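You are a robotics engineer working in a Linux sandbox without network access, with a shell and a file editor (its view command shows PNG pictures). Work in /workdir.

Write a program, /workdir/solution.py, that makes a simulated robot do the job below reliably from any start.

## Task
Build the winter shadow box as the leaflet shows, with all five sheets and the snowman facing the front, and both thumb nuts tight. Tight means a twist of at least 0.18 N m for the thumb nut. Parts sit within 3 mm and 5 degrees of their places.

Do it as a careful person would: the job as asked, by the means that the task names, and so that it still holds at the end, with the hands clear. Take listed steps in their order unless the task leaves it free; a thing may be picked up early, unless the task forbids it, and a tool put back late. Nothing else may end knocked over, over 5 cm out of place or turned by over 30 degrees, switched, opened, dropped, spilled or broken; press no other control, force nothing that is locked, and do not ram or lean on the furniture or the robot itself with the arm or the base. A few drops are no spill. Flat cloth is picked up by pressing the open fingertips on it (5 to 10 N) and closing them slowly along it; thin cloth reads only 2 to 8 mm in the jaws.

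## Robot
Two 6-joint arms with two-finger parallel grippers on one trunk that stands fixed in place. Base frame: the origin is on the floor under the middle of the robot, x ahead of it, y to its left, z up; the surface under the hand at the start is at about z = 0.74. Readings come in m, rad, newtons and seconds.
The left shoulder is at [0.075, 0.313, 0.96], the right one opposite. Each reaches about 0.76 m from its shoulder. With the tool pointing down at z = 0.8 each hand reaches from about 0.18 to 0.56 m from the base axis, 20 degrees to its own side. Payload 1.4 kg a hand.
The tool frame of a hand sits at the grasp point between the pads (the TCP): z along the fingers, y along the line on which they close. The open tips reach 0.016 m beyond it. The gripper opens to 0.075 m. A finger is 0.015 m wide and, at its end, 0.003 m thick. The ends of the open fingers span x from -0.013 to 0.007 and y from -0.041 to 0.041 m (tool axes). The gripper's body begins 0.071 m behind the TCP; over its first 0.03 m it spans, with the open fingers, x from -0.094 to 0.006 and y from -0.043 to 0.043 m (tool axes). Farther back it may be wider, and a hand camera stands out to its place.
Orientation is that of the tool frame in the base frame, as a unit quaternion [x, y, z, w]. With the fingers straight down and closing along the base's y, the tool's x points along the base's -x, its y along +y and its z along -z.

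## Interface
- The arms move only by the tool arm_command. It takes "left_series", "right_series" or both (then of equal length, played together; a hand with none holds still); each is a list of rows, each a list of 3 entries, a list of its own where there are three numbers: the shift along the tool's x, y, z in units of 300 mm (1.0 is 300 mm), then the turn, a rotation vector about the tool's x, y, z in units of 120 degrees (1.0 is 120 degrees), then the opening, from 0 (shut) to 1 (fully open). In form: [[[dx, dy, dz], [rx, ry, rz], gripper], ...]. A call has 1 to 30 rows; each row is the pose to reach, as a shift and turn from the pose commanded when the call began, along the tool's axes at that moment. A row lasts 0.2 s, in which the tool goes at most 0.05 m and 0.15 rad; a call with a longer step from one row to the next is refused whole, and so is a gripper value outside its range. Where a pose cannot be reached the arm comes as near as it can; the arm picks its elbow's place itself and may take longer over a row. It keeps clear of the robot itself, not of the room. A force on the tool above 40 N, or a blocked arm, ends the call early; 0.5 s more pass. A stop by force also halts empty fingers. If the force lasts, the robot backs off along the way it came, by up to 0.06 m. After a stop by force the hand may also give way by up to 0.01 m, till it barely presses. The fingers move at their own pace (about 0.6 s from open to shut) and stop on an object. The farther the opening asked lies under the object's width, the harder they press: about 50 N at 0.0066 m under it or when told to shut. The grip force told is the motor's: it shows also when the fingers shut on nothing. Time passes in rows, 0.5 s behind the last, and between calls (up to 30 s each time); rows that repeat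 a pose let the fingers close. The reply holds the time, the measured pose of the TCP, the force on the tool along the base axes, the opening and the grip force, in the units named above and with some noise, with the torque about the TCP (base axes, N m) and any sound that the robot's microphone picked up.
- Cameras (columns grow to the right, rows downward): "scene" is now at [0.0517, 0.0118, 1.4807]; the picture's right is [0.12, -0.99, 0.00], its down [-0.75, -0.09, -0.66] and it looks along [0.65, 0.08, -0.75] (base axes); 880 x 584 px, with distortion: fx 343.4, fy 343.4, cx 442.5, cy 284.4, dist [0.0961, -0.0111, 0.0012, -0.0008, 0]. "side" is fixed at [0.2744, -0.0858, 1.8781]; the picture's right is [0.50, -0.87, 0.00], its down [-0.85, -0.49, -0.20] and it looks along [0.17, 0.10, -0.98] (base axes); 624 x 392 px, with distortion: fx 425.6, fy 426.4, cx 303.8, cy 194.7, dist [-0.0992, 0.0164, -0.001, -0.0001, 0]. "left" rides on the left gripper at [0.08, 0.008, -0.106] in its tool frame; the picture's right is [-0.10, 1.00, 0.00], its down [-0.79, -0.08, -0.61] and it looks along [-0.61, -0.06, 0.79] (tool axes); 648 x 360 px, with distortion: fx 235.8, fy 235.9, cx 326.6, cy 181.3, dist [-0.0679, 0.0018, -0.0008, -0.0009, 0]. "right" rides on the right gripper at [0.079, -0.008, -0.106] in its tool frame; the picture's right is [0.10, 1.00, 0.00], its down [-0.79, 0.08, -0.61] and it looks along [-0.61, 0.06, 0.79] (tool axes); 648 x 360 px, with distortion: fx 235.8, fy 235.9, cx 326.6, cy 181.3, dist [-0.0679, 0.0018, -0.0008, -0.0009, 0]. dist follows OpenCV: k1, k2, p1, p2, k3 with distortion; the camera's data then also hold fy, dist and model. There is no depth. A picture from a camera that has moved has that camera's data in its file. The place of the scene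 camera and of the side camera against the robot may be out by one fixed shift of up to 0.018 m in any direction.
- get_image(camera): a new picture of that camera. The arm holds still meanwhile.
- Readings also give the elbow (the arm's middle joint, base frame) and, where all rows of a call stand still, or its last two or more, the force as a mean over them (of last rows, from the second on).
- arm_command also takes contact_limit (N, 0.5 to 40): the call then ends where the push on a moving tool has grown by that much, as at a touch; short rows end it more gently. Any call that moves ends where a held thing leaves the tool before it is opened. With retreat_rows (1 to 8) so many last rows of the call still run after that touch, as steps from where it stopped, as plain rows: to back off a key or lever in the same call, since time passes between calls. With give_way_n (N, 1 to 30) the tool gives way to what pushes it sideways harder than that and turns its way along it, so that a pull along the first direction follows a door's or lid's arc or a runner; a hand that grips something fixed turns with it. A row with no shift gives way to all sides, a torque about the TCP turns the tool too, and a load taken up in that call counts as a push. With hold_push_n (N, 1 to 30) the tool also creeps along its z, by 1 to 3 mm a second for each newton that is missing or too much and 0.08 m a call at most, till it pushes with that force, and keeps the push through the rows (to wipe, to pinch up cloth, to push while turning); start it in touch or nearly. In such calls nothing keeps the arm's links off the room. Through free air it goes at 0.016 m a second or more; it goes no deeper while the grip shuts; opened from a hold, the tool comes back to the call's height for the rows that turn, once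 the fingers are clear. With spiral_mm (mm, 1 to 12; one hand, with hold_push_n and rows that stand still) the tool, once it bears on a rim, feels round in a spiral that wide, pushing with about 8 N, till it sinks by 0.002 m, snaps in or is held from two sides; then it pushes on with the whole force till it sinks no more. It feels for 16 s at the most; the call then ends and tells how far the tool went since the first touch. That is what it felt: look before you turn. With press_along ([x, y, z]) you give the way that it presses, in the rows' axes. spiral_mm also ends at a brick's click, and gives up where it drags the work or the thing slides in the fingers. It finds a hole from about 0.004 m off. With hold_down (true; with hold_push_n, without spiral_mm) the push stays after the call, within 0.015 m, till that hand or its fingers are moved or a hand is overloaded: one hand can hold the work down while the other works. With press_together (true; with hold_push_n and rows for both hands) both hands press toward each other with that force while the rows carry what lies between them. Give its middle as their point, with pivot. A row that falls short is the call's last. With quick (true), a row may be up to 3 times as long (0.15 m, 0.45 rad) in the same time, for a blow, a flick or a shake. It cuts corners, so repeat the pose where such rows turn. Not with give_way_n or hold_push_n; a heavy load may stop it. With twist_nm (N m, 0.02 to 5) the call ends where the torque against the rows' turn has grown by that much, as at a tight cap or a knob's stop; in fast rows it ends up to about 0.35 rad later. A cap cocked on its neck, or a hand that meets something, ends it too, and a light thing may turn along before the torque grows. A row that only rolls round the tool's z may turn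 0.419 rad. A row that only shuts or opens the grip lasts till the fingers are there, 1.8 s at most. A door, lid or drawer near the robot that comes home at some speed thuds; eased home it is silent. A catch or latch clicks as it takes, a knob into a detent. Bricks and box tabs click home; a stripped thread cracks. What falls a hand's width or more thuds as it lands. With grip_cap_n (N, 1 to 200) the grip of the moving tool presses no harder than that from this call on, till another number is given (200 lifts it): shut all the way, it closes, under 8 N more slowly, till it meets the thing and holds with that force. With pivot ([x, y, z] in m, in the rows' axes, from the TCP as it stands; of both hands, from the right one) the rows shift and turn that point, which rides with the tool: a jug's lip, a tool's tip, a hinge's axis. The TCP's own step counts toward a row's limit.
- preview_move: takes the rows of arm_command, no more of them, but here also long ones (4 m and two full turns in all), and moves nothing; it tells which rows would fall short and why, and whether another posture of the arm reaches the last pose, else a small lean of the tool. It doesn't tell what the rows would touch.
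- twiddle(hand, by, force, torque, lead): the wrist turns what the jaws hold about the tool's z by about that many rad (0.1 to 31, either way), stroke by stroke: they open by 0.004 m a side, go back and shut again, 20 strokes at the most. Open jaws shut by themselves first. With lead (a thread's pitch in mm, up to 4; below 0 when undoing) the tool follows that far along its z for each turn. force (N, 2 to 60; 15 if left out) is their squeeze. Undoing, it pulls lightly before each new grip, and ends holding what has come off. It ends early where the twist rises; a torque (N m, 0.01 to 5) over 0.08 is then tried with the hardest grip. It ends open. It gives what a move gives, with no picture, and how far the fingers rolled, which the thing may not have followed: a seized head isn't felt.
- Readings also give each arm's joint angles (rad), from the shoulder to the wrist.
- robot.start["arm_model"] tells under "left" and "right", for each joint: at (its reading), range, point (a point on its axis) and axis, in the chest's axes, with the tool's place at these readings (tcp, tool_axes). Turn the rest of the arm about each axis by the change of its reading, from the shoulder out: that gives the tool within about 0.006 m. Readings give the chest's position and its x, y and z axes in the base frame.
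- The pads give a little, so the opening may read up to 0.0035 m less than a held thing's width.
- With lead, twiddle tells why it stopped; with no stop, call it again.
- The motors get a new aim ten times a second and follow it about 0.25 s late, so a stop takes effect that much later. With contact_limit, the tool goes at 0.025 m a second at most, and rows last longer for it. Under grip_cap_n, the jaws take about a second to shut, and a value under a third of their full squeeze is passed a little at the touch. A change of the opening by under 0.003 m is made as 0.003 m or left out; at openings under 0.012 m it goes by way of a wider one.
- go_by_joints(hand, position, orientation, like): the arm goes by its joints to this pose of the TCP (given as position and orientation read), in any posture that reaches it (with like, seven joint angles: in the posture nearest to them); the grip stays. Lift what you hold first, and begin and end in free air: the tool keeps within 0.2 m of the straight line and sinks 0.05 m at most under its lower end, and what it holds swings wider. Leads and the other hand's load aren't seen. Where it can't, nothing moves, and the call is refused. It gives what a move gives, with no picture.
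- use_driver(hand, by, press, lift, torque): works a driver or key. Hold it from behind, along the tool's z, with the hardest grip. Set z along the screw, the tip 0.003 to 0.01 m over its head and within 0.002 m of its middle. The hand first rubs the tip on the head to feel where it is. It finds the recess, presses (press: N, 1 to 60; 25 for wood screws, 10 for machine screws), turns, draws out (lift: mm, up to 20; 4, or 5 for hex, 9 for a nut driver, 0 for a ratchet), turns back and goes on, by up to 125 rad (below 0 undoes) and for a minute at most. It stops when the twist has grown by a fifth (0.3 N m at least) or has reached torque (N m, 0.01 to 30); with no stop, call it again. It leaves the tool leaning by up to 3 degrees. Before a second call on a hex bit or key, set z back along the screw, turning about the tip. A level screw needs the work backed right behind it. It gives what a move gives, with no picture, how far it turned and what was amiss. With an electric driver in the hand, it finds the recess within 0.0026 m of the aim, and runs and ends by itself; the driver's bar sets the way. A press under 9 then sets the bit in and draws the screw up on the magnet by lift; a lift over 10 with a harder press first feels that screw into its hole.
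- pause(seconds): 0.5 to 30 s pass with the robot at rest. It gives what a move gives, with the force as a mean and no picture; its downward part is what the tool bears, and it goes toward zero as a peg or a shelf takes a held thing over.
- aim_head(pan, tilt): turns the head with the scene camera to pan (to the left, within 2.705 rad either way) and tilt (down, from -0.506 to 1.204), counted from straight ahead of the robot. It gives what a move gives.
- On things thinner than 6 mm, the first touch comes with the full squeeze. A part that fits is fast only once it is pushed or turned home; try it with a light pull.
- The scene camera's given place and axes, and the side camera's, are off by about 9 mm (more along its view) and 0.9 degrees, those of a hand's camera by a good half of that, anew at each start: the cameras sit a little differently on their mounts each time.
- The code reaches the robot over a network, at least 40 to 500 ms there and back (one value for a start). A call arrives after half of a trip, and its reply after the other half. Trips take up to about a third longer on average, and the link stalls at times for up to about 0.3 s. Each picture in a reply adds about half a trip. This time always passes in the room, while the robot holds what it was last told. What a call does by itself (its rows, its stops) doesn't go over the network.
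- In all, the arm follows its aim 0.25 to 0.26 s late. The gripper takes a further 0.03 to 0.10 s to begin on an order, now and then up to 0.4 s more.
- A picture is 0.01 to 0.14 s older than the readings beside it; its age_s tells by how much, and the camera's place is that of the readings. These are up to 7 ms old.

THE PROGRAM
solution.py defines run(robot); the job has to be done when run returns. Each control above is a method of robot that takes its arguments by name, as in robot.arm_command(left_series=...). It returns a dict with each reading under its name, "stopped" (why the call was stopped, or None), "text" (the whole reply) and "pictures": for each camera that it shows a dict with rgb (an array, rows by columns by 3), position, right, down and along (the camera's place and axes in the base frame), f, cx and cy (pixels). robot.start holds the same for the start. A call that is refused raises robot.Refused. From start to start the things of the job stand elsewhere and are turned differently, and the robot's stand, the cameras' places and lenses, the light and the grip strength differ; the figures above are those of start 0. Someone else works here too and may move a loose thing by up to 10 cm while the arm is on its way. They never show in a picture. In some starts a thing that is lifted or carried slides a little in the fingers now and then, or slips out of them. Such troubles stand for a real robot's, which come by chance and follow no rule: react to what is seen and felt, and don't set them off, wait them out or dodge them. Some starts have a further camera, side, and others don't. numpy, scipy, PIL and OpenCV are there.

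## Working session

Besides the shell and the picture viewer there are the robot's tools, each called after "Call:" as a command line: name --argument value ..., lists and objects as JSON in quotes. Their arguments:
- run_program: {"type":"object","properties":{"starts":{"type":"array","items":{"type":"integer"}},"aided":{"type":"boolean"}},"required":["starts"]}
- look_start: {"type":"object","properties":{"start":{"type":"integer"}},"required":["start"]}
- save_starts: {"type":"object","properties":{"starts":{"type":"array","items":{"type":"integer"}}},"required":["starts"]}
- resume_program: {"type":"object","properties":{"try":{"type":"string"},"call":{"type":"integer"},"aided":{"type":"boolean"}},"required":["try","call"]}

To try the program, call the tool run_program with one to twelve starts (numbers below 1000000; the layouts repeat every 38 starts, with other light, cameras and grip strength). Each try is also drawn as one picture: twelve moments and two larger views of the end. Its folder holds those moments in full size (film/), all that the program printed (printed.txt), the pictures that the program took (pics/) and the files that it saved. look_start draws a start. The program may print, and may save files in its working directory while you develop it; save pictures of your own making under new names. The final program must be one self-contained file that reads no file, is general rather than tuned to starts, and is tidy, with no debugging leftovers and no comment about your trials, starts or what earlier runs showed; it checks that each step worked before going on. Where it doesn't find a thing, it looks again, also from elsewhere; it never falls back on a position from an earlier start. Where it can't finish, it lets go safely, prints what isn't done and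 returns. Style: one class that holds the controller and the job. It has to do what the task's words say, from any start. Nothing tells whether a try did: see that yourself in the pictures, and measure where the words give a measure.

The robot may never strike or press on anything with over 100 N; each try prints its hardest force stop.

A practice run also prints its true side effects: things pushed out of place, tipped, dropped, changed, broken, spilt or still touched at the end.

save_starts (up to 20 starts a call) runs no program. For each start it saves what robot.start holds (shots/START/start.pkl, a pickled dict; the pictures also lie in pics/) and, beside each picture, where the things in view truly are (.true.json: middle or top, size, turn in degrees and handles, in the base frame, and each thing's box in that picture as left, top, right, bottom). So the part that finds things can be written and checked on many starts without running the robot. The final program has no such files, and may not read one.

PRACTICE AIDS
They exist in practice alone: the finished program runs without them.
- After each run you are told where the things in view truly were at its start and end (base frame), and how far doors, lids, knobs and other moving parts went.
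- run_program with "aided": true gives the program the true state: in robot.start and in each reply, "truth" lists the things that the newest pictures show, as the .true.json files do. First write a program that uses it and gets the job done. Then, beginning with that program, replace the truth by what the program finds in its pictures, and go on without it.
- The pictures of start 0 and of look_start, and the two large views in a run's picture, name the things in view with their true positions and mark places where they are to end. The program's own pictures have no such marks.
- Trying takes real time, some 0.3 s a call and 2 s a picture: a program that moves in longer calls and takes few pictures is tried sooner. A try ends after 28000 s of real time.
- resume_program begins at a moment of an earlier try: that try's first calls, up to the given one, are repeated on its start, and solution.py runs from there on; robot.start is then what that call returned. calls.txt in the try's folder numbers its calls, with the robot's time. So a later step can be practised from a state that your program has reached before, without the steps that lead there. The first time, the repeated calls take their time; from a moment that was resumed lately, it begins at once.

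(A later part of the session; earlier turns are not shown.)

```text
       ~~~~~~~~~~~~~~~~~~~~~~~~~~~~~~~~~~~~~~~~~~~~~~~~~~~~~~~~~~~~~~~~~~~~~~~~
  File "solution.py", line 1895, in fit_figure
    plan = self.bring(name, SEATS[name], 0.03)
  File "solution.py", line 1717, in bring
    plan = self.fetch(name, make_plan)
  File "solution.py", line 1583, in fetch
    raise Trouble(f"no hand can carry the {name} from where it is")
<run_path>.Trouble: no hand can carry the snowman from where it is
Not done: snowman

=== end call 702 clock 1438.4 cpu 151

start 12: the program ran to its end; ended at 1311 s after 644 calls; force stops 0; side effects: none; picture: runs/037_start12/film.png
truly, at the start (base frame, m): night sky sheet middle [0.482, 0.223, 0.799], turned -90.0 degrees; village sheet middle [0.617, 0.223, 0.799], turned -90.0 degrees; fir wood sheet middle [0.437, 0.223, 0.799], turned -90.0 degrees; snowdrift sheet middle [0.572, 0.223, 0.799], turned -90.0 degrees; front arch sheet middle [0.527, 0.223, 0.799], turned -90.0 degrees; shadow box roof middle [0.585, -0.24, 0.764], turned -90.0 degrees; wooden snowman figure middle [0.383, -0.172, 0.769], turned -12.0 degrees; wooden fir figure middle [0.348, -0.32, 0.752], turned 39.0 degrees; thumb nut middle [0.472, -0.152, 0.755], turned 90.0 degrees; thumb nut middle [0.437, -0.212, 0.755], turned 90.0 degrees
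truly, at the end (base frame, m): night sky sheet middle [0.577, -0.012, 0.811], turned -90.0 degrees; village sheet middle [0.558, -0.012, 0.811], turned -90.0 degrees; fir wood sheet middle [0.538, -0.013, 0.811], turned -90.0 degrees; snowdrift sheet middle [0.518, -0.013, 0.811], turned -90.0 degrees; front arch sheet middle [0.498, -0.013, 0.811], turned -90.0 degrees; shadow box roof middle [0.537, -0.012, 0.877], turned -90.0 degrees; wooden snowman figure middle [0.463, 0.028, 0.79], turned -89.0 degrees; wooden fir figure middle [0.464, -0.058, 0.791], turned -169.0 degrees; thumb nut middle [0.538, -0.09, 0.877], turned 141.0 degrees; thumb nut middle [0.537, 0.067, 0.877], turned 91.0 degrees
G sight right 0.15 0.74 451 [-0.2 -0.1 -1.2  1.1 -4.   3.2]
DBG pushed [0.3 0.2 0.  0.  0.  9.9]
[609 p105] DBG sight right 0.0 0.81 217 [ 0.3  0.7 -0.3  5.5 -4.6 14.9]
DBG refit snowman 0.7 156 [-1.2  1.4  0.7] TRUE [-1.6 -0.4 -1.2] yaw -179 vs 178.4 tilt 0 vs 0
DBG face 0.11 79 3 0.36
DBG face turn 79.5 TRUE [-2.5 -0.4 -0.5] yaw -179 vs -102.1 tilt 0 vs 0
DBG sits snowman [1.5 0.4 0. ] 77.9 TRUE [-2.5 -0.4 -0.5] yaw -179 vs -102.1 tilt 0 vs 0
[612 p106] DBG sight right 0.0 0.79 256 [-0.9 -0.1 -1.4 -0.7  2.3  1.9]
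DBG refit snowman 0.77 130 [-0.2 -0.1 -0.8] TRUE [-2.2 -0.3  0.3] yaw -179 vs -102.1 tilt 0 vs 0
DBG face 0.13 282 184 0.15
DBG face turn -77.5 TRUE [-1.8  0.  -0.5] yaw -179 vs -179.6 tilt 0 vs 0
DBG plan snowman 0.87 left 0.044 [-54.  40.  21.] yaw -0 pitch 45 yaw -1 pitch 45
[616 p107] DBG refit snowman 0.73 161 [-1.5  0.1  1.3] TRUE [-0.2 -0.1 -1.8] yaw -179 vs -179.6 tilt 0 vs 0
DBG approach [-2.9 -1.1 -1.2]
[618 p108] DBG refit snowman 0.65 176 [-1.4  0.5  0.8] TRUE [-1.4 -0.5 -1.3] yaw -179 vs -179.6 tilt 0 vs 0
DBG approach [-2.6 -1.1 -2.2]
DBG approach [-2.9 -1.1 -2.2]
DBG approach [-1.9 -0.2 -1. ]
DBG at grasp [-2.   0.2  0.7 -1.5 -7.7 -9.6]
DBG gripped 0.024 [ -3.1  -0.2   1.1  -0.7 -10.  -11.8]
[625 p109] DBG held snowman resting 0.6 135 [-5.9 -0.1  0.4 -3.2 61.   0.3] TRUE [ 2.2 -1.5  0.3] yaw -179 vs -179.6 tilt 0 vs 3
[628 p110] DBG sight left 0.0 0.8 182 [-0.1  0.5  0.2  1.1  4.4  3.8]
DBG held snowman  0.64 128 [  0.1   0.2   0.6  19.8 -19.6  -2. ] TRUE [ 3.5 -0.1 -0.4] yaw -179 vs 179.6 tilt 3 vs 1
DBG hover [ 0.5  0.1  9.2  9.7 -9.8 -5. ]
DBG lowered [-0.8  1.   3.8  1.6  9.1  1.9]
[632 p111] DBG held snowman  0.6 138 [ -0.    0.2   1.3  -1.2 -84.6  -1.4] TRUE [ 4.7 -0.7  0.9] yaw -179 vs -180.0 tilt 3 vs 5
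DBG lowered [ 0.5 -0.3  5.6 -0.8  6.5  7.2]
[640 p112] DBG sight right 0.0 0.8 216 [ 1.6  0.3 -1.1  3.9  5.2 11. ]
DBG refit snowman 0.79 155 [ 2.6  0.4 -6.5] TRUE [-2.7 -0.9 -0.2] yaw -179 vs -179.4 tilt 0 vs 0
DBG face 0.17 359 358 0.34
DBG face turn -1.5 TRUE [-2.3 -0.9 -0.5] yaw -179 vs 179.1 tilt 0 vs 0
DBG sits snowman [1.3 0.9 0. ] -0.9 TRUE [-2.3 -0.9 -0.5] yaw -179 vs 179.1 tilt 0 vs 0
[643 p113] DBG sight right 0.0 0.83 174 [ 0.7 -1.  -0.9 -4.3 12.  -8.7]
DBG refit fir 0.69 124 [-0.2 -0.7  0.6] TRUE [-1.8  0.5 -0.6] yaw 101 vs 100.0 tilt 0 vs 0
DBG sits fir [ 2.4 -1.4  0. ] 0.0 TRUE [-2.5  0.5  0. ] yaw 101 vs 100.0 tilt 0 vs 0
The shadow box is built and both nuts are tight.

=== end call 644 clock 1310.8 cpu 67

start 17: the program ran to its end; ended at 1387 s after 604 calls; force stops 0; side effects: none; picture: runs/037_start17/film.png
truly, at the start (base frame, m): night sky sheet middle [0.482, 0.173, 0.799], turned -90.0 degrees; village sheet middle [0.617, 0.173, 0.799], turned -90.0 degrees; fir wood sheet middle [0.437, 0.173, 0.799], turned -90.0 degrees; snowdrift sheet middle [0.572, 0.173, 0.799], turned -90.0 degrees; front arch sheet middle [0.527, 0.173, 0.799], turned -90.0 degrees; shadow box roof middle [0.585, -0.29, 0.764], turned -90.0 degrees; wooden snowman figure middle [0.34, -0.33, 0.752], turned 114.0 degrees; wooden fir figure middle [0.419, -0.202, 0.779], turned -86.0 degrees; thumb nut middle [0.472, -0.202, 0.755], turned 90.0 degrees; thumb nut middle [0.437, -0.262, 0.755], turned 90.0 degrees
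truly, at the end (base frame, m): night sky sheet middle [0.573, -0.064, 0.811], turned -90.0 degrees; village sheet middle [0.553, -0.064, 0.811], turned -90.0 degrees; fir wood sheet middle [0.533, -0.064, 0.811], turned -90.0 degrees; snowdrift sheet middle [0.513, -0.064, 0.811], turned -90.0 degrees; front arch sheet middle [0.493, -0.064, 0.811], turned -90.0 degrees; shadow box roof middle [0.533, -0.064, 0.877], turned -90.0 degrees; wooden snowman figure middle [0.459, -0.024, 0.79], turned -90.0 degrees; wooden fir figure middle [0.458, -0.109, 0.791], turned 34.0 degrees; thumb nut middle [0.533, -0.142, 0.877], turned 136.0 degrees; thumb nut middle [0.533, 0.015, 0.877], turned 96.0 degrees
 True [0.02, 0.0, 0.06] [3.4, 1.1, 0.2] 0.0243 [-3.2  1.4  3.6]
DBG stroke True [0.1, -0.26, 0.05] [1.9, 1.0, 1.6] 0.0243 [-3.2  1.6  3.6]
DBG stroke True [0.11, -0.33, 0.1] [1.3, 1.1, 1.1] 0.0242 [-2.8  1.3  4.2]
DBG stroke True [0.01, -0.21, 0.07] [2.8, 0.6, 0.4] 0.024 [-3.7  1.3  3.6]
DBG stroke True [0.08, -0.32, 0.09] [1.6, 0.6, 1.4] 0.0238 [-2.7  1.4  3.2]
DBG stroke True [-0.03, 0.04, 0.11] [4.2, 1.2, 1.3] 0.0238 [-3.5  1.1  3.7]
DBG stop stopped in row 13 (right hand): the torque grew by the amount asked; the commanded pose is now the measured one []
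DBG stroke False [0.01, -0.18, 0.03] [-0.5, -0.3, 0.8] 0.0238 [-4.3  0.9  2.5]
DBG torques [0.0, 0.33, 0.4, 0.41]
[558 p97] DBG sight right 0.0 0.91 112 [ 0.9 -1.5 -1.  -0.5 -2.3 -0.4]
DBG refit roof 0.96 104 [-0.6 -0.   0.7] TRUE [ 0.3  0.  -1.7] yaw -180 vs -0.1 tilt 0 vs 0
DBG sits roof [ 0.3 -0.   0. ] 0.0 TRUE [-0.4  0.  -1. ] yaw -180 vs -0.1 tilt 0 vs 0
[561 p98] DBG sight right 0.0 0.81 319 [-0.3 -0.8 -0.3 -0.9 -1.6 -1.9]
DBG on stud 0.85 66 [ 0.3 -0.5  0.1] TRUE [-1.3 -0.2 -0.6] yaw 46 vs 0.0 tilt 0 vs 0

=== second nut call 561 clock 1275.4 cpu 55
DBG haul 4 [[-2.0, 0.9, -0.8], [-1.4, -1.1, -0.6]] [[4.0, 0.1, -1.5], [3.8, -0.3, -1.5]]
DBG haul 8 [[-0.0, 1.0, -1.4], [0.5, 0.1, -1.1]] [[3.7, 0.3, -1.5], [3.7, -0.3, -1.5]]
DBG haul 12 [[-3.3, -0.5, -2.2], [-3.8, -0.1, -2.3]] [[3.9, 0.3, -1.5], [4.3, -0.3, -1.5]]
DBG haul 13 [[0.4, 0.0, -2.3], [-0.7, 0.6, -2.4]] [[3.7, 0.3, -1.5], [4.0, -0.3, -1.5]]
[589 p99] DBG sight left 0.15 0.94 449 [-1.1 -0.6 -0.3  2.2 -7.4  2.4]
[591 p100] DBG sight left 0.15 0.92 359 [-0.1 -0.8 -0.3 -1.9 -3.9  1. ]
[594 p101] DBG sight right 0.15 0.92 473 [ 0.7 -0.3 -0.4  0.  -5.3 -2.7]
[596 p102] DBG sight right 0.15 0.76 456 [-0.4  0.5 -0.8 -0.3 -2.   1.3]
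DBG pushed [-1.6 -0.8  0.   0.   0.   2.2]
[600 p103] DBG sight right 0.0 0.81 222 [ 0.1  0.3 -0.2  5.2 -7.   8.6]
DBG refit snowman 0.76 156 [-0.8  0.6  1. ] TRUE [ 0.7 -0.1 -1.5] yaw -180 vs 179.6 tilt 0 vs 0
DBG face 0.18 0 0 0.49
DBG face turn 0.2 TRUE [-0.6 -0.1 -0.5] yaw -180 vs 179.8 tilt 0 vs 0
DBG sits snowman [0.6 0.1 0. ] -0.2 TRUE [-0.6 -0.1 -0.5] yaw -180 vs 179.8 tilt 0 vs 0
[603 p104] DBG sight right 0.0 0.87 149 [-0.5 -0.6 -0.7 -3.7  8.9 -5.2]
DBG refit fir 0.68 125 [-1.  -0.8  0.8] TRUE [-1.7  0.8 -0.8] yaw -56 vs 119.8 tilt 0 vs 0
DBG sits fir [ 1.6 -0.8  0. ] 0.0 TRUE [-2.7  0.8  0. ] yaw -56 vs 119.8 tilt 0 vs 0
The shadow box is built and both nuts are tight.

=== end call 604 clock 1387.3 cpu 60

start 30: the program ran to its end; ended at 622 s after 290 calls; force stops 0; side effects: none; picture: runs/037_start30/film.png
truly, at the start (base frame, m): night sky sheet middle [0.482, 0.323, 0.799], turned -90.0 degrees; village sheet middle [0.617, 0.323, 0.799], turned -90.0 degrees; fir wood sheet middle [0.437, 0.323, 0.799], turned -90.0 degrees; snowdrift sheet middle [0.572, 0.323, 0.799], turned -90.0 degrees; front arch sheet middle [0.527, 0.323, 0.799], turned -90.0 degrees; shadow box roof middle [0.585, -0.14, 0.764], turned -90.0 degrees; wooden snowman figure middle [0.334, -0.172, 0.752], turned -83.0 degrees; wooden fir figure middle [0.479, -0.1, 0.779], turned 173.0 degrees; thumb nut middle [0.472, -0.028, 0.755], turned -4.0 degrees; thumb nut middle [0.455, -0.154, 0.755], turned 58.0 degrees
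truly, at the end (base frame, m): night sky sheet middle [0.437, 0.088, 0.811], turned -90.0 degrees; village sheet middle [0.418, 0.088, 0.811], turned -90.0 degrees; fir wood sheet middle [0.397, 0.088, 0.811], turned -90.0 degrees; snowdrift sheet middle [0.377, 0.088, 0.811], turned -90.0 degrees; front arch sheet middle [0.388, 0.323, 0.799], turned -90.0 degrees; shadow box roof middle [0.455, -0.14, 0.764], turned -89.0 degrees; wooden snowman figure middle [0.324, 0.128, 0.79], turned -90.0 degrees; wooden fir figure middle [0.323, 0.042, 0.791], turned -113.0 degrees; thumb nut middle [0.34, -0.028, 0.755], turned -3.0 degrees; thumb nut middle [0.324, -0.154, 0.755], turned 59.0 degrees; shadow box frame middle [0.377, 0.088, 0.815], turned -90.0 degrees; shadow box board middle [0.392, 0.088, 0.751], turned -90.0 degrees
E [0.2 0.4 0. ] yaw -180 vs -0.1 tilt 0 vs 0

=== snowdrift call 286 clock 614.5 cpu 45
DBG plan front arch 0.64 left 0.022 [-20.  -0.  21.] yaw -90 pitch 25 yaw -90 pitch 25
[289 p73] DBG refit front arch 0.49 68 [-0.3  0.3  0.2] TRUE [-2.5 -0.3 -0.2] yaw -180 vs -0.1 tilt 5 vs 0
[290 p74] DBG sight scene 0.07 0.96 580 [  5.2  -1.5 -10.   -7.9  -1.2  -7.3]
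Traceback (most recent call last):
  File "solution.py", line 1586, in fetch
    self.take(name, plan)
    ~~~~~~~~~^^^^^^^^^^^^
  File "solution.py", line 1538, in take
    raise Moved(name)
<run_path>.Moved: front arch

During handling of the above exception, another exception occurred:

Traceback (most recent call last):
  File "solution.py", line 2139, in run
    try: body(b)
         ~~~~^^^
  File "solution.py", line 2145, in body
    b.work()
    ~~~~~~^^
  File "solution.py", line 2085, in work
    self.attempt(self.build)
    ~~~~~~~~~~~~^^^^^^^^^^^^
  File "solution.py", line 2058, in attempt
    step(*arguments)
    ~~~~^^^^^^^^^^^^
  File "solution.py", line 2075, in build
    self.complete(name)
    ~~~~~~~~~~~~~^^^^^^
  File "solution.py", line 2039, in complete
    if (self.fit_figure if name in FIGURES else self.fit_sheet if name in SLOTS
       ~~~~~~~~~~~~~~~~~~~~~~~~~~~~~~~~~~~~~~~~~~~~~~~~~~~~~~~~~~~~~~~~~~~~~~~~
  File "solution.py", line 1902, in fit_sheet
    plan = self.bring(name, SEATS[name], 0.118)
  File "solution.py", line 1717, in bring
    plan = self.fetch(name, make_plan)
  File "solution.py", line 1590, in fetch
    self.find(name)
    ~~~~~~~~~^^^^^^
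  File "solution.py", line 1178, in find
    if search(self.overview()):
       ~~~~~~^^^^^^^^^^^^^^^^^
  File "solution.py", line 1175, in search
    missing[:] = [name for name in missing if not self.find_in(view, name)]
                                                  ~~~~~~~~~~~~^^^^^^^^^^^^
  File "solution.py", line 1159, in find_in
    hits = self.spot(view, PARTS[name], self.unclaimed(name), self.solids(name))
  File "solution.py", line 1088, in spot
    hits = self.seek(view, part, allowed)[:6]
           ~~~~~~~~~^^^^^^^^^^^^^^^^^^^^^
  File "solution.py", line 1063, in seek
    key = next(iter(part.paint))
                    ^^^^^^^^^^
AttributeError: 'types.SimpleNamespace' object has no attribute 'paint'. Did you mean: 'waist'?


=== end call 290 clock 620.5 cpu 46

start 37: the program ran to its end; ended at 832 s after 369 calls; force stops 0; side effects: none; picture: runs/037_start37/film.png
truly, at the start (base frame, m): night sky sheet middle [0.532, 0.223, 0.799], turned -90.0 degrees; village sheet middle [0.667, 0.223, 0.799], turned -90.0 degrees; fir wood sheet middle [0.487, 0.223, 0.799], turned -90.0 degrees; snowdrift sheet middle [0.622, 0.223, 0.799], turned -90.0 degrees; front arch sheet middle [0.577, 0.223, 0.799], turned -90.0 degrees; shadow box roof middle [0.635, -0.24, 0.764], turned -90.0 degrees; wooden snowman figure middle [0.39, -0.06, 0.752], turned -86.0 degrees; wooden fir figure middle [0.5, -0.287, 0.779], turned -162.0 degrees; thumb nut middle [0.533, -0.133, 0.755], turned -105.0 degrees; thumb nut middle [0.497, -0.24, 0.755], turned 108.0 degrees
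truly, at the end (base frame, m): night sky sheet middle [0.621, -0.014, 0.811], turned -90.0 degrees; village sheet middle [0.602, -0.014, 0.811], turned -90.0 degrees; fir wood sheet middle [0.582, -0.013, 0.811], turned -90.0 degrees; snowdrift sheet middle [0.561, -0.013, 0.811], turned -90.0 degrees; front arch sheet middle [0.542, -0.013, 0.811], turned -90.0 degrees; shadow box roof middle [0.581, -0.014, 0.877], turned -90.0 degrees; wooden snowman figure middle [0.508, 0.027, 0.79], turned -89.0 degrees; wooden fir figure middle [0.507, -0.058, 0.791], turned -82.0 degrees; thumb nut middle [0.533, -0.133, 0.755], turned -106.0 degrees; thumb nut middle [0.495, -0.24, 0.755], turned 107.0 degrees
_roof)(name):
            ~~~~~~~~~~~~~~~~~~~~~~~~~~~~~~~~~~~~~~~~~~~~~~~~~~~~~^^^^^^
  File "solution.py", line 1953, in fit_nut
    self.rest_and_measure(name, plan, [shifted(plan.goal, x * MM, inward * y * MM)
    ~~~~~~~~~~~~~~~~~~~~~^^^^^^^^^^^^^^^^^^^^^^^^^^^^^^^^^^^^^^^^^^^^^^^^^^^^^^^^^
                                       for x, y in ((-18, 22), (18, 22), (0, 28), (-28, 4), (28, 4))])
                                       ^^^^^^^^^^^^^^^^^^^^^^^^^^^^^^^^^^^^^^^^^^^^^^^^^^^^^^^^^^^^^^^
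  File "solution.py", line 1633, in rest_and_measure
    self.straight(hand, self.tool_over(name, trial, plan.rise), 0.006)
    ~~~~~~~~~~~~~^^^^^^^^^^^^^^^^^^^^^^^^^^^^^^^^^^^^^^^^^^^^^^^^^^^^^
  File "solution.py", line 926, in straight
    raise Blocked(f"the {hand} hand does not reach {goal[:3, 3].round(3)}")
<run_path>.Blocked: the right hand does not reach [0.4 0.1 0.9]
[319 p78] DBG sight right 0.0 0.89 291 [  2.2  -1.    0.3  -1.8 -18.8  -4.1]
DBG held first nut  1.0 33 [ 0.  -0.2  0.1  2.  20.4 -0.4] TRUE [-3.1 -0.1 -0.7] yaw 17 vs 4.0 tilt 1 vs 2
DBG hover [-1.3 -0.7 16.4 -3.8  9.6  1.8]
DBG lowered [-2.5 -0.3 -0.2 -1.1 11.1  0.8]
DBG haul 4 [[-2.1, 1.0, -0.8], [-1.9, -1.9, -1.2]] [[4.2, 0.2, -1.5], [3.9, -0.3, -1.5]]
DBG haul 8 [[2.3, 1.5, -1.0], [3.2, -0.0, -1.3]] [[4.2, 0.5, -1.5], [4.0, -0.6, -1.5]]
DBG haul 12 [[3.3, 1.4, -1.9], [2.6, 0.2, -1.5]] [[4.0, 0.8, -1.5], [4.1, -0.7, -1.5]]
DBG haul 15 [[-0.7, 0.4, -2.6], [-0.1, -0.6, -1.8]] [[3.9, 1.0, -1.5], [4.0, -0.8, -1.5]]
[354 p79] DBG sight left 0.15 0.88 529 [-0.7 -1.2  0.1  1.9 -7.6 -5.2]
[356 p80] DBG sight left 0.15 0.9 412 [-0.8 -0.1  0.7 -0.6 -6.9  0.6]
[359 p81] DBG sight right 0.15 0.87 576 [-0.   0.7 -0.5  0.8 -6.7 -0.7]
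[361 p82] DBG sight right 0.15 0.75 506 [ 0.   0.2 -1.3  0.4 -5.5  0.5]
DBG pushed [-1.9 -0.8  0.   0.   0.  -5.5]
[365 p83] DBG sight right 0.0 0.8 328 [-0.3 -0.  -0.1  1.3 -5.1  4.3]
DBG refit snowman 0.83 155 [-1.3  0.4  1.2] TRUE [ 0.7 -0.1 -1.7] yaw -179 vs -179.2 tilt 0 vs 0
DBG face 0.19 359 0 0.33
DBG face turn -0.3 TRUE [-0.7 -0.1 -0.5] yaw -179 vs -179.5 tilt 0 vs 0
DBG sits snowman [0.6 0.1 0. ] 0.5 TRUE [-0.7 -0.1 -0.5] yaw -179 vs -179.5 tilt 0 vs 0
[368 p84] DBG sight right 0.0 0.73 237 [ 0.3 -0.3  0.4 -1.  -4.2 -1.4]
DBG refit fir 0.63 126 [-0.3  0.2  0.4] TRUE [-2.6  0.8 -0.4] yaw -172 vs 80.1 tilt 0 vs 0
DBG sits fir [ 2.2 -0.7  0. ] 0.0 TRUE [-3.1  0.7  0. ] yaw -172 vs 80.1 tilt 0 vs 0
Not done: first nut, second nut

=== end call 369 clock 831.9 cpu 48
```

```bash
cd /workdir; ls; wc -l src/*; ls runs | tail -20
```

```text
__pycache__
b1.py
b2.py
b3.py
b4.py
base.py
bundle.py
c2.py
cal.pkl
close.pkl
common.py
dev.py
dq.pkl
e1.py
e2.py
e3.py
e4.py
e5.py
e6.py
ed.py
geo.py
geo2.py
k2.py
kin.py
lib.py
lying.pkl
mk.py
pics
reach.py
runs
shots
sights.pkl
solution.py
src
st.py
start0
sum.py
t1.py
t10.py
t11.py
t12.py
t13.py
t14.py
t15.py
t16.py
t17.py
t18.py
t19.py
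t2.py
t20.py
t21.py
t22.py
t23.py
t24.py
t25.py
t26.py
t27.py
t28.py
t29.py
t29h.py
t3.py
t30.py
t31.py
t32.py
t33.py
t34.py
t35.py
t36.py
t37.py
t38.py
t39.py
t4.py
t40.py
t41.py
t42.py
t43.py
t44.py
t45.py
t46.py
t47.py
t48.py
t49.py
t5.py
t50.py
t51.py
t52.py
t53.py
t54.py
t6.py
t7.py
t8.py
t9.py
v
views.pkl
views2.pkl
views3.pkl
views4.pkl
vis0.py
   243 src/a_head.py
   228 src/b_model.py
   180 src/c_vision.py
    53 src/d_colour.py
   255 src/e_control.py
    74 src/f_look.py
   261 src/g_find.py
   148 src/h_plan.py
   279 src/i_handle.py
   373 src/j_job.py
     4 src/z_run.py
  2098 total
034_start25
034_start7
034_start9
035_start2
035_start23
035_start25
035_start34
035_start7
035_start9
036_start2
037_start10
037_start12
037_start17
037_start2
037_start23
037_start30
037_start34
037_start37
037_start7
037_start9
```

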